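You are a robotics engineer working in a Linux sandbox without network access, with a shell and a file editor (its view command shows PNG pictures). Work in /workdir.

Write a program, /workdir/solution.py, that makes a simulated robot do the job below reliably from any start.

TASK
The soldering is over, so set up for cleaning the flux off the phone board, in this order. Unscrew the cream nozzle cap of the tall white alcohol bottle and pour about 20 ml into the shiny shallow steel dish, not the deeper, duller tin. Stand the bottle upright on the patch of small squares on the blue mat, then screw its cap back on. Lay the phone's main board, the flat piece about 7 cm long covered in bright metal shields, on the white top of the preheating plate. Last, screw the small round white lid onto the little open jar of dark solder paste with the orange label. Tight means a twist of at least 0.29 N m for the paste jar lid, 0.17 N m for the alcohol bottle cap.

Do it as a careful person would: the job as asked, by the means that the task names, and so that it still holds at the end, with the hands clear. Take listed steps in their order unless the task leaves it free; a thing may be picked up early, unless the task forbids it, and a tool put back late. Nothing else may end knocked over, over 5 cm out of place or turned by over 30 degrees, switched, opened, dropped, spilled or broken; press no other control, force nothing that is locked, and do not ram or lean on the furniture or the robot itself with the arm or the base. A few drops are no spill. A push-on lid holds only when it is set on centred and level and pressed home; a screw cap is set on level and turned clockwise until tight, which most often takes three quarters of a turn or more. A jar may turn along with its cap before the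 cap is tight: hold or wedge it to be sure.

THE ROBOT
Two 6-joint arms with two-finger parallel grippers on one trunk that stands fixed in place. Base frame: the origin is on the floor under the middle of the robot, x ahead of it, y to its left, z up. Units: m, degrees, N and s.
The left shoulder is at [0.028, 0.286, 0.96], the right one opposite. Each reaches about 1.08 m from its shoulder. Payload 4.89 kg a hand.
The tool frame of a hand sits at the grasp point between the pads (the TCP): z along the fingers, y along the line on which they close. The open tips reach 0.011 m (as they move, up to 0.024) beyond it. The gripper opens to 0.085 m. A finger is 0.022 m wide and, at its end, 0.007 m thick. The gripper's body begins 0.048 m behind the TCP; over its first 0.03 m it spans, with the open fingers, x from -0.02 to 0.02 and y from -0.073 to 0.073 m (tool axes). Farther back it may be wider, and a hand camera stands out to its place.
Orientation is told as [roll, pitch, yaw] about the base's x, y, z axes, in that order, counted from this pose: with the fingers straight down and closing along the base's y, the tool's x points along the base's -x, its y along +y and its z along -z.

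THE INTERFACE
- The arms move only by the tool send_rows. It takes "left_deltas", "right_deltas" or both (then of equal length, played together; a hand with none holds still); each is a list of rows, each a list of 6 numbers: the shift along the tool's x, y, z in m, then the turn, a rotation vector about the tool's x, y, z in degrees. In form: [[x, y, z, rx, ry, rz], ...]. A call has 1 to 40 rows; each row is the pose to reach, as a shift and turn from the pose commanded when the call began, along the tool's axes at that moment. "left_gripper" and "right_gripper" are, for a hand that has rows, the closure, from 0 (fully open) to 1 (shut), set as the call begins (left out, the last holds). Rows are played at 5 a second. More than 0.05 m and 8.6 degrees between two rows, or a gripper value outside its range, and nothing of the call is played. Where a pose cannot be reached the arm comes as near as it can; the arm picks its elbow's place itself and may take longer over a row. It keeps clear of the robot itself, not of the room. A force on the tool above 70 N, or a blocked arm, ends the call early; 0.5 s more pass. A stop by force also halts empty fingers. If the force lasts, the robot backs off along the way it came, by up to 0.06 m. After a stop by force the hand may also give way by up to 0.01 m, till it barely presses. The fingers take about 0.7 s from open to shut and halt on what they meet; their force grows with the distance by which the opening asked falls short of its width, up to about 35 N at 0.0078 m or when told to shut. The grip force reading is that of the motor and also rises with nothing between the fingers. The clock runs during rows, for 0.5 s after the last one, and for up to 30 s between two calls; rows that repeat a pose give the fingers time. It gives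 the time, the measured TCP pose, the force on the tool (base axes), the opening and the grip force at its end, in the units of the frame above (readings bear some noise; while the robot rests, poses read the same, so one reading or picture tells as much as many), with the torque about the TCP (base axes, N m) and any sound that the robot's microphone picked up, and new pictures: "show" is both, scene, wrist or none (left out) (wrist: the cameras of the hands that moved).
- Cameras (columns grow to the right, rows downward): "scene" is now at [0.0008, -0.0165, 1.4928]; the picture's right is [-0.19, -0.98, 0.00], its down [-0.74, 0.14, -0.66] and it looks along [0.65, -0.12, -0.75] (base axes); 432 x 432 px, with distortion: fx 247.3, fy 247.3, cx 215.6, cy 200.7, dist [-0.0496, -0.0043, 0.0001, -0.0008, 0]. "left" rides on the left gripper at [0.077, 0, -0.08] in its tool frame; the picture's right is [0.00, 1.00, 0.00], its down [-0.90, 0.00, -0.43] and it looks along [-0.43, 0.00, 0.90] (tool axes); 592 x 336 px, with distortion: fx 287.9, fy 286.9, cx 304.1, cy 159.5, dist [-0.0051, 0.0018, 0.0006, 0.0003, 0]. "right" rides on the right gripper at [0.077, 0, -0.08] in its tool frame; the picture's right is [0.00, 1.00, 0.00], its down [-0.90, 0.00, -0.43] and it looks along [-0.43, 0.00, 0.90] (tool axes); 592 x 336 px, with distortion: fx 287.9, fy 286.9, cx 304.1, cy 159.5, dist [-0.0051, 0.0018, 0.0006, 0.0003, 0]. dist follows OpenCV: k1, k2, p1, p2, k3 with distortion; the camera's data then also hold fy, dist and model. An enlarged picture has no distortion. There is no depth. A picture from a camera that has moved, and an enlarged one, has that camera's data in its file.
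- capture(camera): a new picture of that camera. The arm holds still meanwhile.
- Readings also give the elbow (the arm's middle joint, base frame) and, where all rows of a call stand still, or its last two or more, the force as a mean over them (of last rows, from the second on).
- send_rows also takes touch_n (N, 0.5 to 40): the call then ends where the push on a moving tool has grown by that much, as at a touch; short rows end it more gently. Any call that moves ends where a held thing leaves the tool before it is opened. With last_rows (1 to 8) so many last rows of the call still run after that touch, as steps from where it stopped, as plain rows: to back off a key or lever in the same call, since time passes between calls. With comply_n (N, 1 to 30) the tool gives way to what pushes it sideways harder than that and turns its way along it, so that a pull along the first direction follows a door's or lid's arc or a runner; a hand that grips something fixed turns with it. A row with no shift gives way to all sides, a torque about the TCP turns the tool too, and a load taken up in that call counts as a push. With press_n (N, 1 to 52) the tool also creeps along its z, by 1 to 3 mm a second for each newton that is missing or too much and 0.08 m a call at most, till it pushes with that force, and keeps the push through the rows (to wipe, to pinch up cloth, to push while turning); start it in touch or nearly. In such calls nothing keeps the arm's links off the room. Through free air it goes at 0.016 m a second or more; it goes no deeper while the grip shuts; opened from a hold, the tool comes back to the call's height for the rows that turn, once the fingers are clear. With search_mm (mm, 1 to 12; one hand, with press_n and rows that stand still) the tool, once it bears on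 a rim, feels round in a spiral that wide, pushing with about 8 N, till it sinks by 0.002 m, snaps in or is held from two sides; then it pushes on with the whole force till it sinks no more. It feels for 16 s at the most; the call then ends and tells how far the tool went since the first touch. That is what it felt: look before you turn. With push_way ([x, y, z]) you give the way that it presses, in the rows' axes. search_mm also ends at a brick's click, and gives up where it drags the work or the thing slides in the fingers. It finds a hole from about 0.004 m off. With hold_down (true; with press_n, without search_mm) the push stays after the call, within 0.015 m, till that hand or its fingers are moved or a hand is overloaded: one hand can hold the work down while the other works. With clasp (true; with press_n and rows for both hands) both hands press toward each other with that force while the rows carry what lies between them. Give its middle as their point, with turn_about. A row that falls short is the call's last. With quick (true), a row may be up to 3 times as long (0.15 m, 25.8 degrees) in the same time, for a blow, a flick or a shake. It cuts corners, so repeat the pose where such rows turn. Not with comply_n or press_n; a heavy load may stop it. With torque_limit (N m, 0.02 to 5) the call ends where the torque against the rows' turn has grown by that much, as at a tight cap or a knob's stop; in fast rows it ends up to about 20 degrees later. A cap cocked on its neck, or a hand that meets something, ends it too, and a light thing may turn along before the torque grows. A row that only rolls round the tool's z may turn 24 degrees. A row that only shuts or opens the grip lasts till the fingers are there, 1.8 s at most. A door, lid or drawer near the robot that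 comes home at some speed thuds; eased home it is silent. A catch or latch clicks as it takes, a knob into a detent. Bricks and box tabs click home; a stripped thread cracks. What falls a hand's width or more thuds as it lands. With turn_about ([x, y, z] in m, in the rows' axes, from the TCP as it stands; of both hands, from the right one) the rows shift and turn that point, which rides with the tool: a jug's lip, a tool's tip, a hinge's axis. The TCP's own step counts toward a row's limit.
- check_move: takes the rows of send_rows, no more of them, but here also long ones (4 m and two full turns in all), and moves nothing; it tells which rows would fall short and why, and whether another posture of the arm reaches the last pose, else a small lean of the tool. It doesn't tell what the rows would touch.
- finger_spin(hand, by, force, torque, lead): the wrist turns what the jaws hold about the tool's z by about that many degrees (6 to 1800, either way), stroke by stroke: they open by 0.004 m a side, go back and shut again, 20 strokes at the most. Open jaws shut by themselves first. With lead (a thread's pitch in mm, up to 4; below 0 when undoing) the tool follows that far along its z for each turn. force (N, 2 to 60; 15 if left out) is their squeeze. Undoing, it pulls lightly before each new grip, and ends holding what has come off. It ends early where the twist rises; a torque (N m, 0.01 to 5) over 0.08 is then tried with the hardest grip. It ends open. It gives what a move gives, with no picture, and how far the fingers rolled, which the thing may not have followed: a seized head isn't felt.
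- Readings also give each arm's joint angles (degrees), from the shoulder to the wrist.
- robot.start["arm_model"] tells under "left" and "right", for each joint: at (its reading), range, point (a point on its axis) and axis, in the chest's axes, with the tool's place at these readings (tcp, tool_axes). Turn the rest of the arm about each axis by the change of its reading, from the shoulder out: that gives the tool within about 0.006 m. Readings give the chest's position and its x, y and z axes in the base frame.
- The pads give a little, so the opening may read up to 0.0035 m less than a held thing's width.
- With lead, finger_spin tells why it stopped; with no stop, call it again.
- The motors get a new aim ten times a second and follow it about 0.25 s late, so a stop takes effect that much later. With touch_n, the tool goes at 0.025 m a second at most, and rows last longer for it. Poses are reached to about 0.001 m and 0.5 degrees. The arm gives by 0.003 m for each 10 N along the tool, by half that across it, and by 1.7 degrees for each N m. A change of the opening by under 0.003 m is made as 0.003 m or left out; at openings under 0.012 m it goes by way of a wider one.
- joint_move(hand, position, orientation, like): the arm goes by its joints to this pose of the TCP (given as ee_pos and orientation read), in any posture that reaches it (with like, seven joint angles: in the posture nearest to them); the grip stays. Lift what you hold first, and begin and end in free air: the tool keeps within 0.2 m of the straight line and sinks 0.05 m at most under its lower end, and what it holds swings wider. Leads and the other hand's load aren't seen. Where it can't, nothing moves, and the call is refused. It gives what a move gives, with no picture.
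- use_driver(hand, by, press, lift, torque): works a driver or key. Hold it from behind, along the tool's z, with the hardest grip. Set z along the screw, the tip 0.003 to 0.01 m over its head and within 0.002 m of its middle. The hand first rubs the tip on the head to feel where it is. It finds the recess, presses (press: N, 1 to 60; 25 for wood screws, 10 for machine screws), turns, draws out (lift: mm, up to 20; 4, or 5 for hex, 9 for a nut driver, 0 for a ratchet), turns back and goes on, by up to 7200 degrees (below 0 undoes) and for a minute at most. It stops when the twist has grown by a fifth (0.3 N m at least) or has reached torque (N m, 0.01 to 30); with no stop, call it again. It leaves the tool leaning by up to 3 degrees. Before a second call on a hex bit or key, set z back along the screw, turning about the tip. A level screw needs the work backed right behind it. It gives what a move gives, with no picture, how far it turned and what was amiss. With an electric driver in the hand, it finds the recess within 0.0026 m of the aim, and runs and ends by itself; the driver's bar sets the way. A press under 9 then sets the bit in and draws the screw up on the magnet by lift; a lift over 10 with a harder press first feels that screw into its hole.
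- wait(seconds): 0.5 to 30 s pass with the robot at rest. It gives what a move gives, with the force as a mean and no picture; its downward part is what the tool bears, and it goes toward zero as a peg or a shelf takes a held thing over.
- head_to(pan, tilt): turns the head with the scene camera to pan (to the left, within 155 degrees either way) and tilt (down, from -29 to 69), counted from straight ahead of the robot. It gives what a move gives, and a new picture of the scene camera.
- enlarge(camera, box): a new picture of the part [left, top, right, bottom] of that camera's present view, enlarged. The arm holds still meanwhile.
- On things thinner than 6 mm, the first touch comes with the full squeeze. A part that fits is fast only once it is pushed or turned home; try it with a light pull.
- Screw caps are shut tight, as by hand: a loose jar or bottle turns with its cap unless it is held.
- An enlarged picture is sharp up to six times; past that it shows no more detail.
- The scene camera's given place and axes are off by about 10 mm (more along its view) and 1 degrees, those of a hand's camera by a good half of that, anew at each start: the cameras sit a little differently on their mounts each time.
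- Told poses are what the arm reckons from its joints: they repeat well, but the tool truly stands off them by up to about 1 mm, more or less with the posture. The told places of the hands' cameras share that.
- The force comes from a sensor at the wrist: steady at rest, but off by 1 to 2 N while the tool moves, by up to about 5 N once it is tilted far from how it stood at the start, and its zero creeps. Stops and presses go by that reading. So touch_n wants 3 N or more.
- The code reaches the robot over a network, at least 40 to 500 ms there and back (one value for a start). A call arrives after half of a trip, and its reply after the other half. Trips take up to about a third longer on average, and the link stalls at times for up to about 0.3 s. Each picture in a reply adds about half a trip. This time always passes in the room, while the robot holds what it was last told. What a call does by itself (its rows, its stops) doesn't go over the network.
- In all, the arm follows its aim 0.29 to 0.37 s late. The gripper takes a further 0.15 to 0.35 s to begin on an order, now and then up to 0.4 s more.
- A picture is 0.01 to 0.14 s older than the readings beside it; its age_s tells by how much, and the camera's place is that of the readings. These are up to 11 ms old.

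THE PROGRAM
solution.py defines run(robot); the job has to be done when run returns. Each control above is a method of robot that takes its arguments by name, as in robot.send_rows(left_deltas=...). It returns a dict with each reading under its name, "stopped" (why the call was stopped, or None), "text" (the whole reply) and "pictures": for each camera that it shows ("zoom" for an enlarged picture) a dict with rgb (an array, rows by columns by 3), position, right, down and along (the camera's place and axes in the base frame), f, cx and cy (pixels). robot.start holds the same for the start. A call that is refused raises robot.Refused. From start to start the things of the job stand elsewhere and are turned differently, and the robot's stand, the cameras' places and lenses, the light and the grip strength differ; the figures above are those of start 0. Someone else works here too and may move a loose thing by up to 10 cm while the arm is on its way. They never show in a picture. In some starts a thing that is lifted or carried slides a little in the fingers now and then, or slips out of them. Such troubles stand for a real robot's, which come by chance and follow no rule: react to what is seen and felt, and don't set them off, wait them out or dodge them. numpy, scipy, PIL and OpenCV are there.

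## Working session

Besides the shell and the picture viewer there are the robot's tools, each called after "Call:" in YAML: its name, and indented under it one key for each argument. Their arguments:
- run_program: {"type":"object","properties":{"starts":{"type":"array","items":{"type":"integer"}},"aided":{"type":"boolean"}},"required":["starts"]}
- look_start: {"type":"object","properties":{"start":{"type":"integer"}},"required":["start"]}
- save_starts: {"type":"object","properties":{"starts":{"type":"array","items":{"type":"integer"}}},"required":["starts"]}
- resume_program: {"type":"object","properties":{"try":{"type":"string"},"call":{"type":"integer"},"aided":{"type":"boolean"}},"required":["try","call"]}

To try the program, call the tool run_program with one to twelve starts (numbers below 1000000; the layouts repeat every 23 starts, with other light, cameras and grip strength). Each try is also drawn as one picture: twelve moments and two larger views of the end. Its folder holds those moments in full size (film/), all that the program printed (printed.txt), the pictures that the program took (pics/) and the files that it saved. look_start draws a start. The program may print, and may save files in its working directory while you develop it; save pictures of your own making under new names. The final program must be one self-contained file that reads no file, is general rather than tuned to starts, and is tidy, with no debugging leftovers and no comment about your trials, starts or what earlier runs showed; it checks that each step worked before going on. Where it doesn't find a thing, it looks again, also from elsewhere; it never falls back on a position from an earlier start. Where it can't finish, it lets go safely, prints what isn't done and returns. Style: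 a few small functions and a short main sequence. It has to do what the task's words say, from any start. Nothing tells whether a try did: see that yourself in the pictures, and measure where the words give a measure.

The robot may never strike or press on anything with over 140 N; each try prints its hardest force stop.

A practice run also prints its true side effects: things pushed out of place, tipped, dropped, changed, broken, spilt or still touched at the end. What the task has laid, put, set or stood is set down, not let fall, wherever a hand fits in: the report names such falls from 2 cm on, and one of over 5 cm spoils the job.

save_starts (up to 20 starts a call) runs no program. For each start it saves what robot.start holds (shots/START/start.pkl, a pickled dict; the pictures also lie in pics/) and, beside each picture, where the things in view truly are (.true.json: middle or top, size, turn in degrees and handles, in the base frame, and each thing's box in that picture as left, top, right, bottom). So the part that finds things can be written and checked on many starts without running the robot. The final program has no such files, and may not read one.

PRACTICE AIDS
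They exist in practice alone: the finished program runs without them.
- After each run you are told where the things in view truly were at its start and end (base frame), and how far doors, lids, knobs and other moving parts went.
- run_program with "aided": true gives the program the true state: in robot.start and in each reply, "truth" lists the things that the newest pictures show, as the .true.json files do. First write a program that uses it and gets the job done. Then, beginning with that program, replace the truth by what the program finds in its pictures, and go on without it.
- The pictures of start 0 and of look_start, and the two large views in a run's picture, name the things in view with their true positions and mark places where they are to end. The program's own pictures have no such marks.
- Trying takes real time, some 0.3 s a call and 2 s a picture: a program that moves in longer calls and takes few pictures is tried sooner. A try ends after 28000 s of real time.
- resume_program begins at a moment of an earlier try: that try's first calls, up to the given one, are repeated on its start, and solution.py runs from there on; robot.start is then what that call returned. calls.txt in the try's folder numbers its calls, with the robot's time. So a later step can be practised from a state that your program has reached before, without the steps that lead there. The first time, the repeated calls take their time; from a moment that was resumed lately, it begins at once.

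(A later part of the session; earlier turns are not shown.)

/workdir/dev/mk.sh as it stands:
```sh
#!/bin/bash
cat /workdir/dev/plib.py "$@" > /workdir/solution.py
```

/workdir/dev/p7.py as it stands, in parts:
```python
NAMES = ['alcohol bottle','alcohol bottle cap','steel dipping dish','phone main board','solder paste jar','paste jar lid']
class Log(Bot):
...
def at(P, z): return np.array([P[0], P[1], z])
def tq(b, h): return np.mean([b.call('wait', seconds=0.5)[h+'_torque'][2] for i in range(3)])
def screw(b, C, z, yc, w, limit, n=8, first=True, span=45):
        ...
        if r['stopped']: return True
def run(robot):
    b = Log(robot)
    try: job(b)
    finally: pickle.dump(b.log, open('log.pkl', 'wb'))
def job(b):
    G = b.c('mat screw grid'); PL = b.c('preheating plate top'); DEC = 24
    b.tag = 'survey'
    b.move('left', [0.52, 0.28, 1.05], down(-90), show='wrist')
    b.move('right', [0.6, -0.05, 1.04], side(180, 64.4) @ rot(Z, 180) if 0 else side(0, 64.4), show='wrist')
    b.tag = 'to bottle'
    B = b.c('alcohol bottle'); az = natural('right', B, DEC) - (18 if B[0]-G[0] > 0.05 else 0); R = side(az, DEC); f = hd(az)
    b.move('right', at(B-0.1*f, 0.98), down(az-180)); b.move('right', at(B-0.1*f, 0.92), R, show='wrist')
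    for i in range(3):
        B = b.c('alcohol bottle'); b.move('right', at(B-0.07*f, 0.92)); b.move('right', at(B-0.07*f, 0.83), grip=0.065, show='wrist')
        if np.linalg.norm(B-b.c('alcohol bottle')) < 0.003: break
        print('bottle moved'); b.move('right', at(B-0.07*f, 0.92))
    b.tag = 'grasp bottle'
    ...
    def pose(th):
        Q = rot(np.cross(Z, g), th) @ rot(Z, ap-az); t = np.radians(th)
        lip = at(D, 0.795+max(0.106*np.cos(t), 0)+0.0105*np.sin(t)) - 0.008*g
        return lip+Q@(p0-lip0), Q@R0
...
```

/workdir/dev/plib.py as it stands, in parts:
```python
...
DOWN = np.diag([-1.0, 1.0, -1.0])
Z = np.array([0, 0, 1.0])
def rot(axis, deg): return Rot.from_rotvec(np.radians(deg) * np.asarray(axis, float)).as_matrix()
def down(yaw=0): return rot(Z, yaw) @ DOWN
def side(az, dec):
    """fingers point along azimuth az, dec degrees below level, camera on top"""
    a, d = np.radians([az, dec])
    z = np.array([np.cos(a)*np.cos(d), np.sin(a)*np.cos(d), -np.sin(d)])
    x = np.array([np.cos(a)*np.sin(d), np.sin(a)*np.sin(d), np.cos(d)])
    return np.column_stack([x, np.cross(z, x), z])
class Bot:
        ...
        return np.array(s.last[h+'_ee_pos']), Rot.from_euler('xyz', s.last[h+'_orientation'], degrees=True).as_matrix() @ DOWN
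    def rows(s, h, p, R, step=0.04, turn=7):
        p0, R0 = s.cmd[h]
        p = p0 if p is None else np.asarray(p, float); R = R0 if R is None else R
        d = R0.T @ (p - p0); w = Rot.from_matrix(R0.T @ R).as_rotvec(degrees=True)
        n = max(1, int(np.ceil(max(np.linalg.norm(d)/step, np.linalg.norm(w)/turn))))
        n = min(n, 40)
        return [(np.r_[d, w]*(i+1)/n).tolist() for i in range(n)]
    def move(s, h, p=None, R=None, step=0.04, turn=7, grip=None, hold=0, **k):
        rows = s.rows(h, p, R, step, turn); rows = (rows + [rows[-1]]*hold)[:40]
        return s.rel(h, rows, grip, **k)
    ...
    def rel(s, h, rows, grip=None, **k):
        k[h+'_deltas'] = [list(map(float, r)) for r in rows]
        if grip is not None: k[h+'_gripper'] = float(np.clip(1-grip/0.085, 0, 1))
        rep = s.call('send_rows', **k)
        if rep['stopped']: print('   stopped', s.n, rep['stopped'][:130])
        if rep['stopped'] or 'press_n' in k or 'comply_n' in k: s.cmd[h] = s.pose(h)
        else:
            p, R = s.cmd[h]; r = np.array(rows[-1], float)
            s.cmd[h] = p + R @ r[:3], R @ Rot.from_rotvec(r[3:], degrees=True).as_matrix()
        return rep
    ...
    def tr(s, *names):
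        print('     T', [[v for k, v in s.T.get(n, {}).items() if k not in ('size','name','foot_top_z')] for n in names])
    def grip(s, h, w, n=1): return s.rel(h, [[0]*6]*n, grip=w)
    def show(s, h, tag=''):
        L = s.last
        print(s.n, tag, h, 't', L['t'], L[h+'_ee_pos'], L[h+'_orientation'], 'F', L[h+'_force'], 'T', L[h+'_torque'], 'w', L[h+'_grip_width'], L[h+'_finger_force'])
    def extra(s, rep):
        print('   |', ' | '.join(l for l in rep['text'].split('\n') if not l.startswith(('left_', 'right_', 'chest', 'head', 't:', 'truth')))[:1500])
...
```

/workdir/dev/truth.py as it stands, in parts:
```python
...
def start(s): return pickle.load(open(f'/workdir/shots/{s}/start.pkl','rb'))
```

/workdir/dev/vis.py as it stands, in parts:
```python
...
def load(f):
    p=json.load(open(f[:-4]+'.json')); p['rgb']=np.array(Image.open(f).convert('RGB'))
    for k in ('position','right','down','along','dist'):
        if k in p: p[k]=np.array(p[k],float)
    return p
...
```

```bash
cd /workdir/dev; python3 - <<'E'
s=open('plib.py').read()
a=s.index("    def rows("); b=s.index("    def move(")
s=s[:a]+'''    def rows(s, h, p, R, step=0.04, turn=7):
        p0, R0 = s.cmd[h]
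        p = p0 if p is None else np.asarray(p, float); R = R0 if R is None else R
        e0, e1 = (Rot.from_matrix(M @ DOWN).as_euler('xyz', degrees=True) for M in (R0, R))
        mid = -25 if h == 'left' else 15
        e0[2], e1[2] = ((e[2]-mid+180) % 360-180+mid for e in (e0, e1))
        n = min(40, max(1, int(np.ceil(max(np.linalg.norm(p-p0)/step, np.linalg.norm(e1-e0)/turn)))))
        return [np.r_[R0.T @ (p-p0)*t, Rot.from_matrix(R0.T @ Rot.from_euler('xyz', e0+(e1-e0)*t, degrees=True).as_matrix() @ DOWN).as_rotvec(degrees=True)].tolist() for t in np.arange(1, n+1)/n]
'''+s[b:]
s=s.replace("""as_matrix()
        return rep
    def path""","""as_matrix()
            m = s.pose(h)
            if np.linalg.norm(m[0]-s.cmd[h][0]) > 0.007 or np.linalg.norm(m[1]-s.cmd[h][1]) > 0.08:
                s.extra(rep); s.show(h); raise RuntimeError(f'fell short {s.cmd[h][0]}')
        if rep['stopped'] and ('blocked' in rep['stopped'] or 'limit' in rep['stopped']): s.show(h); raise RuntimeError(rep['stopped'])
        return rep
    def path""")
s=s.replace("if rep['stopped']: print('   stopped'","if rep['stopped'] and 'as much as' not in rep['stopped']: print('   stopped'")
open('plib.py','w').write(s)
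s=open('p7.py').read()
s=s.replace("side(180, 64.4) @ rot(Z, 180) if 0 else side(0, 64.4)","side(180, 64.4)")
a=s.index("def tq("); b=s.index("def run(")
s=s[:a]+'''def screw(b, C, z, yc, w, limit, n=8, span=45):
    z = b.cmd['left'][0][2]
    for k in range(n):
        if k:
            b.grip('left', w+0.009); b.move('left', at(C, z), down(yc+span), turn=8.5); b.grip('left', 0)
        t0 = b.last['left_torque'][2]; f0 = b.last['left_force'][2]
        r = b.path('left', [(at(C, z-0.002-a/360*0.0035), down(yc+span-a)) for a in np.linspace(0, 2*span, 19)], torque_limit=limit); b.show('left', f'screw t0 {t0} f0 {f0}')
        z = b.pose('left')[0][2]
        if r['stopped']:
            for i in range(3): b.rel('left', [[0,0,0,0,0,2],[0,0,0,0,0,4]]); b.show('left', 'more'); b.tr(*NAMES[:2], *NAMES[4:])
            return True
        b.move('left', at(C, z)); b.tr(*NAMES[:2], *NAMES[4:])
'''+s[b:]
open('p7.py','w').write(s)
E
./mk.sh p7.py
```

```text
(no output)
```

Call:
run_program:
  starts: [0,1]
  aided: true

```text
start 0: the program ran to its end; ended at 320 s after 142 calls; force stops 0; side effects: none; picture: runs/011_start0/film.png
truly, at the start (base frame, m): alcohol bottle middle [0.468, -0.113, 0.803], turned 81.0 degrees; steel dipping dish middle [0.625, -0.109, 0.764], turned -157.0 degrees; mat screw grid top [0.549, 0.074, 0.753], turned -90.0 degrees; phone main board middle [0.57, -0.258, 0.751], turned -22.0 degrees; preheating plate top top [0.805, -0.16, 0.829], turned -90.0 degrees; solder paste jar middle [0.532, 0.082, 0.768], turned -82.0 degrees; scrap shield middle [0.655, -0.274, 0.755], turned 0.0 degrees; scrap tin middle [0.655, -0.26, 0.768], turned -90.0 degrees; phone battery middle [0.567, 0.22, 0.76], turned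 -91.0 degrees; opened phone middle [0.579, 0.218, 0.757], turned -91.0 degrees; paste jar lid middle [0.52, 0.14, 0.757], turned -90.0 degrees; marker pen middle [0.653, 0.172, 0.757], turned -1.0 degrees; scrap shield middle [0.643, -0.253, 0.755], turned -120.0 degrees; marker pen cap middle [0.653, 0.222, 0.757], turned -1.0 degrees; scrap shield middle [0.667, -0.253, 0.755], turned 120.0 degrees; purple screwdriver middle [0.671, 0.203, 0.757], turned 2.0 degrees
truly, at the end (base frame, m): alcohol bottle middle [0.608, 0.053, 0.806], turned 86.0 degrees; steel dipping dish middle [0.625, -0.109, 0.764], turned -157.0 degrees; mat screw grid top [0.549, 0.074, 0.753], turned -90.0 degrees; phone main board middle [0.577, -0.26, 0.751], turned -22.0 degrees; preheating plate top top [0.805, -0.16, 0.829], turned -90.0 degrees; solder paste jar middle [0.45, 0.115, 0.768], turned -3.0 degrees; paste jar lid middle [0.45, 0.115, 0.782], turned 73.0 degrees; alcohol bottle cap middle [0.608, 0.053, 0.87], turned -14.0 degrees; stencil case middle [0.462, 0.2, 0.754], turned -90.0 degrees; plastic pry pick middle [0.495, 0.2, 0.753], turned -90.0 degrees; flux syringe cap middle [0.479, 0.26, 0.762], turned 118.0 degrees; earpiece speaker middle [0.504, 0.248, 0.754], turned -89.0 degrees; phone battery middle [0.567, 0.22, 0.76], turned -91.0 degrees; grey screwdriver middle [0.478, 0.293, 0.761], turned 125.0 degrees; opened phone middle [0.579, 0.218, 0.757], turned -91.0 degrees; flux syringe middle [0.512, 0.278, 0.762], turned 118.0 degrees
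truly, parts that move: plate temperature dial turns from 0 (shut) to 270 (open) degrees: 0 at the start, 0 to 0 on the way, 0 at the end; preheating plate switch turns from 0 (shut) to 44 (open) degrees: -0 at the start, -0 to -0 on the way, -0 at the end; tweezers arm turns from 0 (shut) to 3 (open) degrees: -0 at the start, -0 to -0 on the way, -0 at the end
, 5], [[0.449, 0.115, 0.786], -98.0, 5]]
110 screw t0 0.0 f0 0.0 left t 254.0 [0.4508, 0.1148, 0.8025] [0.1, -0.4, -51.7] F [1.3, -0.2, 5.0] T [-0.02, -0.12, 0.02] w 0.0356 34.5
     T [[[0.608, 0.053, 0.806], 86.0, 0], [[0.608, 0.053, 0.87], -14.0, 0], [[0.452, 0.112, 0.769], -102.0, 1], [[0.452, 0.112, 0.785], -158.0, 1]]
     T [[[0.451, 0.112, 0.81], -158.0, 1], [[0.452, 0.112, 0.794], -102.0, 1]]
     T [[[0.451, 0.112, 0.824], -156.0, 1], [[0.452, 0.113, 0.808], -101.0, 1]]
118  right t 267.6 [0.45, 0.1036, 0.8009] [-0.3, 68.1, -90.3] F [2.9, -0.2, 2.5] T [-0.4, -0.06, -0.13] w 0.0332 35.1
118  left t 267.6 [0.4485, 0.1147, 0.8417] [-0.2, 0.1, -50.3] F [-3.7, 0.1, -1.0] T [0.05, 0.11, -0.02] w 0.0356 34.0
120 screw t0 -0.02 f0 -1.0 left t 272.6 [0.4505, 0.1151, 0.8403] [-0.2, 0.0, -130.0] F [1.5, 1.6, 2.9] T [0.23, 0.07, 0.03] w 0.0356 34.9
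     T [[[0.608, 0.053, 0.806], 86.0, 0], [[0.608, 0.053, 0.87], -14.0, 0], [[0.448, 0.113, 0.808], -101.0, 1], [[0.448, 0.113, 0.823], 124.0, 1]]
125 screw t0 0.0 f0 0.6 left t 284.4 [0.4496, 0.1147, 0.8388] [-0.3, 0.0, -129.8] F [-0.8, -0.5, 4.6] T [0.08, 0.08, 0.03] w 0.036 34.5
     T [[[0.608, 0.053, 0.806], 86.0, 0], [[0.608, 0.053, 0.87], -14.0, 0], [[0.449, 0.114, 0.808], -101.0, 0], [[0.448, 0.114, 0.822], 45.0, 1]]
   stopped 130 stopped in row 16 (left hand): the torque grew by the amount asked; the commanded pose is now the measured one
130 screw t0 0.01 f0 1.3 left t 296.3 [0.4492, 0.1147, 0.8378] [0.1, -0.3, -111.9] F [-0.3, 0.1, 0.5] T [-0.02, 0.06, -0.03] w 0.036 34.9
131 more left t 297.6 [0.4495, 0.1147, 0.8378] [0.1, -0.4, -114.7] F [0.5, -0.4, -0.4] T [-0.03, 0.01, 0.48] w 0.036 34.9
     T [[[0.608, 0.053, 0.806], 86.0, 0], [[0.608, 0.053, 0.87], -14.0, 0], [[0.45, 0.114, 0.807], -103.0, 1], [[0.449, 0.114, 0.82], -20.0, 1]]
132 more left t 298.9 [0.4497, 0.1147, 0.8377] [0.1, -0.5, -118.8] F [0.3, -0.3, -0.5] T [-0.02, 0.03, 0.53] w 0.036 34.8
     T [[[0.608, 0.053, 0.806], 86.0, 0], [[0.608, 0.053, 0.87], -14.0, 0], [[0.45, 0.114, 0.807], -103.0, 1], [[0.45, 0.114, 0.82], -24.0, 1]]
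133 more left t 300.2 [0.4497, 0.1146, 0.8377] [0.0, -0.2, -122.6] F [0.3, -0.6, 0.4] T [-0.04, 0.04, 0.55] w 0.036 34.6
     T [[[0.608, 0.053, 0.806], 86.0, 0], [[0.608, 0.053, 0.87], -14.0, 0], [[0.45, 0.114, 0.807], -103.0, 1], [[0.45, 0.114, 0.82], -28.0, 1]]
     T [[[0.45, 0.114, 0.82], -28.0, 1], [[0.45, 0.114, 0.807], -103.0, 1]]
     T [[[0.45, 0.115, 0.782], 73.0, 0], [[0.45, 0.115, 0.768], -3.0, 0]]

start 1: the program crashed; ended at 284 s after 139 calls; force stops 0; side effects: paste jar was pushed out of place; paste jar is still touched; paste jar/cap is still touched; picture: runs/011_start1/film.png
truly, at the start (base frame, m): alcohol bottle middle [0.499, -0.096, 0.803], turned 145.0 degrees; steel dipping dish middle [0.618, -0.066, 0.764], turned 57.0 degrees; mat screw grid top [0.549, 0.124, 0.753], turned -90.0 degrees; phone main board middle [0.548, -0.175, 0.751], turned -141.0 degrees; preheating plate top top [0.805, -0.11, 0.829], turned -90.0 degrees; solder paste jar middle [0.427, 0.158, 0.769], turned 32.0 degrees; alcohol bottle cap middle [0.499, -0.096, 0.865], turned 145.0 degrees; phone battery middle [0.567, 0.27, 0.76], turned -91.0 degrees; opened phone middle [0.579, 0.268, 0.757], turned -91.0 degrees; marker pen middle [0.653, 0.222, 0.757], turned -1.0 degrees; marker pen cap middle [0.653, 0.272, 0.757], turned -1.0 degrees; purple screwdriver middle [0.671, 0.253, 0.757], turned 2.0 degrees; tweezers arm middle [0.677, 0.261, 0.757], turned to -0.0 degrees (shut 0.0, open 3.0); vibration motor middle [0.631, 0.307, 0.754], turned -90.0 degrees; tweezers middle [0.677, 0.268, 0.754], turned -177.0 degrees; paste jar lid middle [0.52, 0.19, 0.757], turned -90.0 degrees
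truly, at the end (base frame, m): alcohol bottle middle [0.607, 0.104, 0.806], turned 144.0 degrees; steel dipping dish middle [0.618, -0.066, 0.764], turned 57.0 degrees; mat screw grid top [0.549, 0.124, 0.753], turned -90.0 degrees; preheating plate top top [0.805, -0.11, 0.829], turned -90.0 degrees; solder paste jar middle [0.427, 0.158, 0.811], turned 16.0 degrees; paste jar lid middle [0.427, 0.157, 0.825], turned 38.0 degrees; stencil case middle [0.462, 0.25, 0.754], turned -90.0 degrees; plastic pry pick middle [0.495, 0.25, 0.753], turned -90.0 degrees; flux syringe cap middle [0.479, 0.31, 0.762], turned 118.0 degrees; earpiece speaker middle [0.504, 0.298, 0.754], turned -89.0 degrees; alcohol bottle cap middle [0.607, 0.104, 0.869], turned -77.0 degrees; phone battery middle [0.567, 0.27, 0.76], turned -91.0 degrees; grey screwdriver middle [0.479, 0.343, 0.761], turned 125.0 degrees; opened phone middle [0.579, 0.268, 0.757], turned -91.0 degrees; flux syringe middle [0.512, 0.328, 0.762], turned 118.0 degrees; marker pen middle [0.653, 0.222, 0.757], turned -1.0 degrees
truly, parts that move: tweezers arm turns from 0 (shut) to 3 (open) degrees: -0 at the start, -0 to -0 on the way, -0 at the end; plate temperature dial turns from 0 (shut) to 270 (open) degrees: 0 at the start, 0 to 0 on the way, 0 at the end; preheating plate switch turns from 0 (shut) to 44 (open) degrees: -0 at the start, -0 to -0 on the way, -0 at the end
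825], -162.0, 3], [[0.427, 0.157, 0.809], 16.0, 3]]
128  right t 261.4 [0.4259, 0.1467, 0.8034] [-0.2, 68.0, -90.2] F [1.7, -1.7, 1.2] T [-0.17, -0.09, -0.18] w 0.0333 42.6
128  left t 261.4 [0.4262, 0.1581, 0.8444] [-0.1, 0.3, -50.0] F [-2.9, 0.7, -1.0] T [-0.06, 0.12, -0.01] w 0.0358 42.7
130 screw t0 -0.01 f0 -1.0 left t 266.0 [0.4266, 0.1583, 0.8428] [-1.4, -0.5, -129.8] F [-2.7, 1.1, 2.9] T [0.29, 0.55, 0.04] w 0.0358 42.8
     T [[[0.607, 0.104, 0.806], 144.0, 0], [[0.607, 0.104, 0.869], -77.0, 0], [[0.425, 0.158, 0.809], 16.0, 3], [[0.425, 0.157, 0.824], 118.0, 2]]
135 screw t0 0.03 f0 0.1 left t 277.6 [0.4262, 0.1573, 0.8408] [-1.1, -0.6, -129.9] F [-3.5, -1.8, 4.4] T [0.05, 0.62, 0.05] w 0.0358 42.5
     T [[[0.607, 0.104, 0.806], 144.0, 0], [[0.607, 0.104, 0.869], -77.0, 0], [[0.426, 0.158, 0.808], 16.0, 2], [[0.426, 0.158, 0.822], 38.0, 1]]
   stopped 139 stopped in row 1 (right hand): the arm was blocked (forearm on something outside); the commanded pose is now the measured one
139  left t 284.4 [0.4277, 0.1575, 0.8429] [-0.5, 0.1, -49.5] F [-1.2, 0.6, 0.8] T [-0.07, -0.07, 0.01] w 0.0358 42.7
Traceback (most recent call last):
  File "solution.py", line 103, in run
    try: job(b)
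         ~~~^^^
  File "solution.py", line 189, in job
    screw(b, W, 0, -90, 0.0355, 0.42, span=40); b.call('capture', camera='right'); b.tr('paste jar lid', 'solder paste jar')
    ~~~~~^^^^^^^^^^^^^^^^^^^^^^^^^^^^^^^^^^^^^
  File "solution.py", line 93, in screw
    b.grip('left', w+0.009); b.move('left', at(C, z), down(yc+span), turn=8.5); b.grip('left', 0)
                                                                                ~~~~~~^^^^^^^^^^^
  File "solution.py", line 64, in grip
    def grip(s, h, w, n=1): return s.rel(h, [[0]*6]*n, grip=w)
                                   ~~~~~^^^^^^^^^^^^^^^^^^^^^^
  File "solution.py", line 55, in rel
    if rep['stopped'] and ('blocked' in rep['stopped'] or 'limit' in rep['stopped']): s.show(h); raise RuntimeError(rep['stopped'])
                                                                                                 ^^^^^^^^^^^^^^^^^^^^^^^^^^^^^^^^^^
RuntimeError: stopped in row 1 (right hand): the arm was blocked (forearm on something outside); the commanded pose is now the measured one
```

```bash
cd /workdir/runs/; cd $(ls -d 0* | tail -2 | head -1); pwd; ls; cut -c1-150 printed.txt | head -n 60
```

```text
/workdir/runs/011_start0
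calls.txt
film
film.png
log.pkl
pics
printed.txt
solution.py
8  right t 20.7 [0.4672, -0.1211, 0.8059] [-0.3, 66.0, -97.4] F [-0.7, -0.4, 1.6] T [-0.29, -0.02, -0.13] w 0.038 33.7
14 unscrew left t 33.7 [0.4681, -0.113, 0.8713] [0.1, -0.1, -52.1] F [-0.4, -1.1, 0.6] T [0.15, -0.08, -0.02] w 0.0244 34.9
     T [[[0.468, -0.113, 0.866], 171.0, 0], [[0.468, -0.113, 0.803], 81.0, 0]]
20 unscrew left t 47.5 [0.4682, -0.1131, 0.872] [0.1, 0.0, -52.5] F [0.1, 2.1, 1.1] T [0.04, -0.03, -0.03] w 0.0244 35.3
     T [[[0.468, -0.113, 0.868], -99.0, 0], [[0.468, -0.113, 0.804], 81.0, 0]]
26 unscrew left t 61.1 [0.468, -0.1131, 0.8724] [0.1, 0.0, -51.6] F [3.1, 0.5, 0.0] T [0.04, -0.01, -0.02] w 0.0248 34.6
     T [[[0.467, -0.113, 0.87], -9.0, 0], [[0.467, -0.113, 0.805], 81.0, 0]]
32 unscrew left t 74.3 [0.4676, -0.1132, 0.8727] [-0.2, 0.3, -52.3] F [0.7, 1.9, -0.5] T [0.02, 0.04, 0.0] w 0.0244 35.3
     T [[[0.467, -0.113, 0.872], 81.0, 1], [[0.467, -0.113, 0.806], 81.0, 0]]
34  left t 78.7 [0.4675, -0.113, 0.92] [-0.2, 0.3, -52.3] F [0.4, -0.2, -0.5] T [0.02, 0.06, -0.01] w 0.0244 34.7
     T [[[0.467, -0.113, 0.919], 81.0, 0]]
     T [[[0.467, -0.112, 0.851], 81.0, 0]]
     T [[[0.62, -0.124, 0.851], 74.0, 0]]
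     T [[[0.61, -0.165, 0.841], 72.0, 60]]
     T [[[0.62, -0.124, 0.851], 74.0, 0]]
     T [[[0.607, 0.052, 0.85], 86.0, 2]]
64  right t 142.7 [0.6072, 0.047, 0.8126] [0.6, 66.3, -92.8] F [0.4, 0.8, 2.5] T [-0.33, 0.0, -0.03] w 0.038 33.7
     T [[[0.607, 0.052, 0.807], 86.0, 2]]
     T [[[0.608, 0.051, 0.902], 82.0, 0], [[0.607, 0.052, 0.807], 86.0, 2]]
67 0.8728000000000001 left t 154.1 [0.6078, 0.0516, 0.8707] [0.0, 0.2, -48.4] F [-0.7, 0.4, 0.1] T [0.12, -0.1, 0.0] w 0.024 34.4
     T [[[0.608, 0.051, 0.872], 82.0, 1]]
   stopped 69 stopped in row 19 (left hand): the torque grew by the amount asked; the commanded pose is now the measured one
69 screw t0 0.0 f0 0.1 left t 161.1 [0.6076, 0.0516, 0.8698] [-0.2, -0.2, -132.6] F [0.9, -1.0, 1.1] T [0.35, 0.09, -0.01] w 0.024 35.0
70 more left t 162.4 [0.6075, 0.0516, 0.8698] [-0.2, -0.1, -136.4] F [0.5, -1.4, -0.3] T [0.38, 0.07, 0.02] w 0.024 34.6
     T [[[0.607, 0.052, 0.806], 86.0, 1], [[0.607, 0.051, 0.871], -6.0, 1], [[0.532, 0.082, 0.768], -82.0, 0], [[0.52, 0.14, 0.757], -90.0, 0]]
71 more left t 163.7 [0.6074, 0.0516, 0.8698] [-0.2, -0.1, -140.4] F [0.9, -1.5, -0.4] T [0.42, 0.18, 0.02] w 0.024 34.8
     T [[[0.607, 0.052, 0.806], 86.0, 1], [[0.607, 0.051, 0.871], -10.0, 1], [[0.532, 0.082, 0.768], -82.0, 0], [[0.52, 0.14, 0.757], -90.0, 0]]
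72 more left t 165.0 [0.6074, 0.0516, 0.8697] [-0.3, -0.1, -144.3] F [0.6, -1.4, 0.2] T [0.4, 0.15, 0.04] w 0.024 35.2
     T [[[0.607, 0.052, 0.806], 86.0, 1], [[0.607, 0.051, 0.871], -14.0, 1], [[0.532, 0.082, 0.768], -82.0, 0], [[0.52, 0.14, 0.757], -90.0, 0]]
     T [[[0.607, 0.051, 0.871], -14.0, 1], [[0.607, 0.052, 0.806], 86.0, 1]]
87 board right t 196.6 [0.5691, -0.2577, 0.7765] [-0.5, 0.5, 67.9] F [-2.7, -0.7, 10.1] T [0.09, -0.06, 0.0] w 0.0 25.1
   stopped 88 stopped in row 3 (right hand): the held thing left the tool; the commanded pose is now the measured one
     T [[[0.577, -0.26, 0.751], -22.0, 0]]
     T [[[0.577, -0.26, 0.751], -22.0, 0]]
90  right t 202.9 [0.8051, -0.1601, 0.8744] [0.1, 0.1, -0.1] F [0.2, -0.3, -0.8] T [0.02, 0.01, 0.01] w 0.0 27.9
91  right t 209.1 [0.8053, -0.1599, 0.8531] [0.1, -0.1, -0.1] F [-0.5, -0.5, 0.3] T [0.04, -0.12, 0.0] w 0.0 24.9
     T [[[0.577, -0.26, 0.751], -22.0, 0]]
99  left t 224.0 [0.5195, 0.1395, 0.7761] [0.0, 0.0, -45.3] F [-0.4, 0.0, 0.3] T [0.01, -0.05, 0.01] w 0.036 34.7
     T [[[0.519, 0.139, 0.807], -92.0, 6]]
     T [[[0.45, 0.114, 0.802], -38.0, 6], [[0.45, 0.115, 0.768], -76.0, 0]]
104  left t 237.0 [0.4496, 0.1146, 0.8031] [-0.1, -0.1, 8.2] F [-0.1, -0.2, 1.2] T [0.06, 0.0, 0.01] w 0.036 35.4
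105 screw t0 0.01 f0 1.2 left t 241.7 [0.4496, 0.1142, 0.8029] [-0.3, -0.1, -51.9] F [-0.6, -0.8, 5.6] T [-0.03, 0.05, 0.01] w 0.036 35.1
     T [[[0.608, 0.053, 0.806], 86.0, 0], [[0.608, 0.053, 0.87], -14.0, 0], [[0.451, 0.115, 0.77], -80.0, 5], [[0.449, 0.115, 0.786], -98.0, 5]]
110 screw t0 0.0 f0 0.0 left t 254.0 [0.4508, 0.1148, 0.8025] [0.1, -0.4, -51.7] F [1.3, -0.2, 5.0] T [-0.02, -0.12, 0.02] w 0.0356 34.5
     T [[[0.608, 0.053, 0.806], 86.0, 0], [[0.608, 0.053, 0.87], -14.0, 0], [[0.452, 0.112, 0.769], -102.0, 1], [[0.452, 0.112, 0.785], -158.0, 1]]
     T [[[0.451, 0.112, 0.81], -158.0, 1], [[0.452, 0.112, 0.794], -102.0, 1]]
     T [[[0.451, 0.112, 0.824], -156.0, 1], [[0.452, 0.113, 0.808], -101.0, 1]]
118  right t 267.6 [0.45, 0.1036, 0.8009] [-0.3, 68.1, -90.3] F [2.9, -0.2, 2.5] T [-0.4, -0.06, -0.13] w 0.0332 35.1
118  left t 267.6 [0.4485, 0.1147, 0.8417] [-0.2, 0.1, -50.3] F [-3.7, 0.1, -1.0] T [0.05, 0.11, -0.02] w 0.0356 34.0
120 screw t0 -0.02 f0 -1.0 left t 272.6 [0.4505, 0.1151, 0.8403] [-0.2, 0.0, -130.0] F [1.5, 1.6, 2.9] T [0.23, 0.07, 0.03] w 0.0356 34.9
     T [[[0.608, 0.053, 0.806], 86.0, 0], [[0.608, 0.053, 0.87], -14.0, 0], [[0.448, 0.113, 0.808], -101.0, 1], [[0.448, 0.113, 0.823], 124.0, 1]]
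125 screw t0 0.0 f0 0.6 left t 284.4 [0.4496, 0.1147, 0.8388] [-0.3, 0.0, -129.8] F [-0.8, -0.5, 4.6] T [0.08, 0.08, 0.03] w 0.036 34.5
     T [[[0.608, 0.053, 0.806], 86.0, 0], [[0.608, 0.053, 0.87], -14.0, 0], [[0.449, 0.114, 0.808], -101.0, 0], [[0.448, 0.114, 0.822], 45.0, 1]]
   stopped 130 stopped in row 16 (left hand): the torque grew by the amount asked; the commanded pose is now the measured one
130 screw t0 0.01 f0 1.3 left t 296.3 [0.4492, 0.1147, 0.8378] [0.1, -0.3, -111.9] F [-0.3, 0.1, 0.5] T [-0.02, 0.06, -0.03] w 0.036 34.9
131 more left t 297.6 [0.4495, 0.1147, 0.8378] [0.1, -0.4, -114.7] F [0.5, -0.4, -0.4] T [-0.03, 0.01, 0.48] w 0.036 34.9
     T [[[0.608, 0.053, 0.806], 86.0, 0], [[0.608, 0.053, 0.87], -14.0, 0], [[0.45, 0.114, 0.807], -103.0, 1], [[0.449, 0.114, 0.82], -20.0, 1]]
132 more left t 298.9 [0.4497, 0.1147, 0.8377] [0.1, -0.5, -118.8] F [0.3, -0.3, -0.5] T [-0.02, 0.03, 0.53] w 0.036 34.8
     T [[[0.608, 0.053, 0.806], 86.0, 0], [[0.608, 0.053, 0.87], -14.0, 0], [[0.45, 0.114, 0.807], -103.0, 1], [[0.45, 0.114, 0.82], -24.0, 1]]
133 more left t 300.2 [0.4497, 0.1146, 0.8377] [0.0, -0.2, -122.6] F [0.3, -0.6, 0.4] T [-0.04, 0.04, 0.55] w 0.036 34.6
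```

```bash
cd /workdir/dev; cat > kin.py <<'E'
import numpy as np, pickle
from scipy.spatial.transform import Rotation as Rot
np.set_printoptions(precision=4, suppress=True, linewidth=200)
M=pickle.load(open('/workdir/shots/0/start.pkl','rb'))['arm_model']
def fk(h,q):
    m=M[h]; P=np.array(m['point']+[m['tcp']]); A=np.array(m['axis'])
    for j in range(7):
        if j==2: continue
        R=Rot.from_rotvec(np.radians(q[j]-m['at'][j])*A[j]); P[j+1:]=P[j]+R.apply(P[j+1:]-P[j]); 
        if j<6: A[j+1:]=R.apply(A[j+1:])
    return P+[0,0,0.96]
E
cat > lg.py <<'E'
import sys
from kin import *
L=pickle.load(open(f'/workdir/runs/{sys.argv[1]}/log.pkl','rb'))
N={'alcohol bottle':'right','alcohol bottle cap':'left','steel dipping dish':None,'phone main board':'right','solder paste jar':'left','paste jar lid':'left'}
D=np.diag([-1.,1,-1]); last={}
for r in L:
    T={t['name']:t for t in r.get('truth') or []}
    for n,h in N.items():
        if n not in T or 'left_ee_pos' not in r: continue
        c=np.array(T[n]['centre']); rel=None
        if h and r[h+'_finger_force']>10 and r[h+'_grip_width']>0.005:
            R=Rot.from_euler('xyz',r[h+'_orientation'],degrees=True).as_matrix()@D; rel=R.T@(c-r[h+'_ee_pos'])
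            if np.linalg.norm(rel)>0.045: rel=None
        if n in last:
            c0,rel0,n0,ti=last[n]
            if rel is not None and rel0 is not None:
                if np.linalg.norm(rel-rel0)>0.0018 or (abs(T[n]['tilt']-ti)>2 and abs(r[h+'_orientation'][1])<1 and ti<30): print('slide',n,n0,r['n'],r['tag'],r['t'],rel0*1000,rel*1000,ti,T[n]['tilt'])
            elif np.linalg.norm(c-c0)>0.004 and rel is None: print('moved',n,n0,r['n'],r['tag'],r['t'],c0,c,T[n]['tilt'],'L',r['left_ee_pos'],'R',r['right_ee_pos'])
        last[n]=c,rel,r['n'],T[n]['tilt']
    if r['stopped'] and 'as much' not in r['stopped'] and 'torque grew' not in r['stopped']: print('stop',r['n'],r['tag'],r['stopped'][:90],'L',r['left_ee_pos'],'R',r['right_ee_pos'])
    for k in r:
        if 'sound' in k or 'heard' in k: print(r['n'],k,r[k])
E
for r in 011_start0 011_start1; do python3 lg.py $r; echo; done; python3 -c "
from kin import *
L=pickle.load(open('../runs/011_start1/log.pkl','rb'))
for r in L[-13:]:
    if 'right_ee_pos' in r: print(r['n'],r['right_ee_pos'],r['right_orientation'],r['right_joint angles'],r['right_force'],'truth' in r)
print(fk('right',L[-1]['right_joint angles']))
L=pickle.load(open('../runs/011_start0/log.pkl','rb'))
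for r in L[12:34:2]:
    if 'right_ee_pos' in r: print(r['n'],r['right_ee_pos'],r['left_ee_pos'],r['right_force'],r['left_force'],'truth' in r)
"; grep -n "board\|more\|screw t0" ../runs/011_start1/printed.txt | cut -c1-150 | head -12
```

```text
slide alcohol bottle cap 36 37 cap away 88.2 [ 0.4981 -0.8665  0.9006] [-0.1945  0.3503 -1.36  ] 0 65
slide alcohol bottle 61 62 stand 137.3 [0.5498 0.0934 9.3872] [-3.1792 -0.1437  7.1862] 0 2
moved phone main board 86 87 board 196.6 [ 0.57  -0.258  0.751] [ 0.577 -0.26   0.751] 0 L [0.5187, 0.2742, 0.9989] R [0.5691, -0.2577, 0.7765]
stop 88 board stopped in row 3 (right hand): the held thing left the tool; the commanded pose is now the L [0.5189, 0.2742, 0.9988] R [0.5702, -0.2581, 0.7896]
moved solder paste jar 96 97 to lid 220.4 [0.532 0.082 0.768] [0.525 0.085 0.769] 0 L [0.5196, 0.1393, 0.8294] R [0.5503, -0.2505, 0.9805]
moved solder paste jar 97 98 lid 222.5 [0.525 0.085 0.769] [0.45  0.115 0.768] 0 L [0.5195, 0.1394, 0.7763] R [0.5503, -0.2505, 0.9806]
slide solder paste jar 104 105 lid 241.7 [-0.3934  0.3984 34.1001] [-0.1769  1.7676 32.8916] 1 5

slide alcohol bottle cap 19 20 unscrew 43.3 [-0.1281  0.0305  3.7004] [ 1.1162 -1.426   3.7961] 0 1
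slide alcohol bottle cap 60 61 stand 121.3 [ 0.4716 -0.0325  1.2315] [-1.3982  0.4823 -1.5074] 66 2
moved phone main board 92 93 board 191.8 [ 0.548 -0.175  0.751] [ 0.539 -0.093  0.751] 0 L [0.5178, 0.3229, 0.9988] R [0.5456, -0.1759, 0.7804]
slide solder paste jar 114 115 lid 239.3 [-0.1095  2.5664 38.9967] [-0.3463  0.3494 35.999 ] 3 3
moved paste jar lid 116 117 lid 241.5 [0.426 0.158 0.79 ] [0.428 0.157 0.786] 3 L [0.4269, 0.1581, 0.8051] R [0.5498, -0.2502, 0.9797]
stop 139 tighten stopped in row 1 (right hand): the arm was blocked (forearm on something outside); the com L [0.4277, 0.1575, 0.8429] R [0.4268, 0.1469, 0.8051]

127 [0.4248, 0.1474, 0.8037] [-0.5, 68.0, -90.2] [27.6, 54.8, 0.0, 114.9, 218.4, 34.5, 144.3] [-1.3, -1.1, 1.0] True
128 [0.4259, 0.1467, 0.8034] [-0.2, 68.0, -90.2] [27.6, 54.9, 0.0, 114.9, 218.7, 34.7, 144.4] [1.7, -1.7, 1.2] True
130 [0.4248, 0.1469, 0.8028] [2.0, 67.4, -88.2] [27.8, 54.6, 0.0, 115.2, 218.5, 35.5, 143.6] [1.3, -2.3, 1.1] True
131 [0.4248, 0.1471, 0.8032] [1.9, 67.4, -88.3] [27.8, 54.5, 0.0, 115.2, 218.4, 35.5, 143.6] [1.5, -1.4, 1.3] True
132 [0.4249, 0.1468, 0.8037] [-0.5, 68.0, -90.4] [27.6, 54.8, 0.0, 115.0, 218.7, 34.6, 144.5] [0.0, -1.9, 0.7] True
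133 [0.4247, 0.1471, 0.8037] [-0.3, 68.0, -90.2] [27.7, 54.8, 0.0, 115.0, 218.6, 34.7, 144.4] [-1.1, -0.9, 1.1] True
134 [0.4248, 0.1477, 0.8036] [-0.4, 68.0, -90.4] [27.7, 54.8, 0.0, 114.9, 218.6, 34.8, 144.5] [0.6, 1.7, 0.8] True
135 [0.4267, 0.1473, 0.8023] [1.5, 67.7, -88.7] [27.7, 54.9, 0.0, 114.9, 218.6, 35.3, 143.9] [2.8, 1.6, 0.9] True
136 [0.4265, 0.1471, 0.8028] [1.5, 67.7, -88.7] [27.7, 54.8, 0.0, 114.9, 218.6, 35.2, 143.9] [2.4, 1.3, 1.0] True
137 [0.4241, 0.1476, 0.8055] [-0.2, 68.4, -90.0] [27.6, 54.9, 0.0, 114.8, 219.1, 34.2, 144.7] [-0.7, -2.2, -2.4] True
138 [0.4253, 0.1472, 0.8059] [0.5, 68.5, -89.2] [27.5, 55.0, 0.0, 114.8, 219.1, 34.2, 144.4] [0.1, -3.5, -4.4] True
139 [0.4268, 0.1469, 0.8051] [0.1, 68.3, -89.8] [27.5, 54.9, 0.0, 114.8, 218.8, 34.4, 144.5] [-0.9, -0.7, 0.6] True
[[ 0.06   -0.42    0.96  ]
 [-0.0037 -0.2976  0.96  ]
 [-0.0037 -0.2976  0.96  ]
 [ 0.3652 -0.2532  1.2044]
 [ 0.4274 -0.2208  0.8188]
 [ 0.3688 -0.1082  0.8187]
 [ 0.4266  0.015   0.8573]
 [ 0.4263  0.1469  0.8047]]
13 [0.4671, -0.1211, 0.8059] [0.4681, -0.1131, 0.8703] [-0.5, 0.0, 2.0] [-0.4, 0.3, 0.3] True
15 [0.467, -0.121, 0.8069] [0.4683, -0.1129, 0.8723] [-0.8, -0.5, 1.4] [-0.8, -0.9, -0.3] True
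17 [0.4668, -0.1208, 0.8067] [0.468, -0.1127, 0.8706] [-0.4, -0.2, 1.3] [0.1, -0.6, 0.3] True
19 [0.4668, -0.1209, 0.8066] [0.4682, -0.1127, 0.8709] [-0.4, -0.5, 0.8] [-0.5, -0.2, 0.3] True
21 [0.4668, -0.121, 0.8078] [0.4684, -0.1127, 0.8728] [-0.7, -0.8, 1.9] [-0.4, 0.5, -0.6] True
23 [0.4668, -0.1209, 0.8076] [0.4675, -0.1133, 0.8714] [-1.1, -0.2, 0.5] [-0.2, -0.4, -0.3] True
25 [0.4668, -0.121, 0.8076] [0.4676, -0.1132, 0.8714] [-0.5, -0.7, 0.1] [-0.6, 0.3, 0.8] True
27 [0.4664, -0.1206, 0.8084] [0.4678, -0.1129, 0.8733] [-1.4, 0.8, 0.9] [0.7, -0.6, -0.7] True
29 [0.4664, -0.1205, 0.8083] [0.4679, -0.1135, 0.8716] [-0.7, 0.3, 1.3] [0.1, 0.1, -0.2] True
31 [0.4667, -0.121, 0.8082] [0.4677, -0.1131, 0.8718] [1.1, -0.9, 0.0] [-1.7, 1.5, 1.0] True
33 [0.4664, -0.1205, 0.8083] [0.4675, -0.113, 0.8806] [-0.4, 0.5, 0.8] [-0.5, -0.3, -0.8] True
22:69 screw t0 0.03 f0 0.3 left t 146.4 [0.6068, 0.1045, 0.8693] [-0.4, -0.2, -134.0] F [2.2, 0.1, 3.1] T [-0.06, -0.06, 0.04] w 0.024 42.8
24:74 screw t0 0.05 f0 -0.4 left t 157.3 [0.6074, 0.1048, 0.8683] [-0.8, 0.3, -133.7] F [2.6, 2.1, 3.5] T [0.18, -0.04, 0.03] w 0.025 42.6
27:79 screw t0 0.03 f0 -1.0 left t 167.7 [0.6073, 0.1049, 0.8677] [-0.2, 0.4, -90.0] F [1.5, 1.1, 0.0] T [-0.07, 0.05, -0.09] w 0.024 42.8
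28:80 more left t 169.1 [0.6073, 0.1049, 0.8676] [-0.2, 0.4, -93.4] F [-0.1, -0.1, -0.6] T [-0.01, -0.02, 0.18] w 0.024 42.6
30:81 more left t 170.2 [0.6075, 0.1048, 0.8676] [-0.3, 0.4, -97.2] F [-0.2, 0.1, -0.1] T [-0.04, -0.02, 0.18] w 0.024 43.5
32:82 more left t 171.3 [0.6076, 0.1048, 0.8676] [-0.3, 0.4, -101.0] F [-0.6, 0.6, -1.0] T [-0.13, -0.05, 0.18] w 0.024 42.3
35:97 board right t 198.6 [0.5462, -0.1755, 0.7739] [-0.2, 0.0, -51.5] F [-0.8, 0.6, 4.9] T [-0.05, -0.01, 0.0] w 0.0 34.2
45:115 screw t0 0.01 f0 1.3 left t 239.3 [0.4266, 0.1581, 0.805] [-0.2, 0.0, -46.9] F [0.7, 0.9, 0.1] T [-0.18, 0.08, 0.03] w 0.0358 42.8
47:120 screw t0 0.02 f0 0.2 left t 249.6 [0.4279, 0.157, 0.8049] [-0.2, -0.2, -46.8] F [1.1, -1.7, 6.9] T [-0.3, 0.19, 0.05] w 0.0358 43.0
53:130 screw t0 -0.01 f0 -1.0 left t 266.0 [0.4266, 0.1583, 0.8428] [-1.4, -0.5, -129.8] F [-2.7, 1.1, 2.9] T [0.29, 0.55, 0.04] w 0.0358 42.8
55:135 screw t0 0.03 f0 0.1 left t 277.6 [0.4262, 0.1573, 0.8408] [-1.1, -0.6, -129.9] F [-3.5, -1.8, 4.4] T [0.05, 0.62, 0.05] w 0.0358 42.5
```

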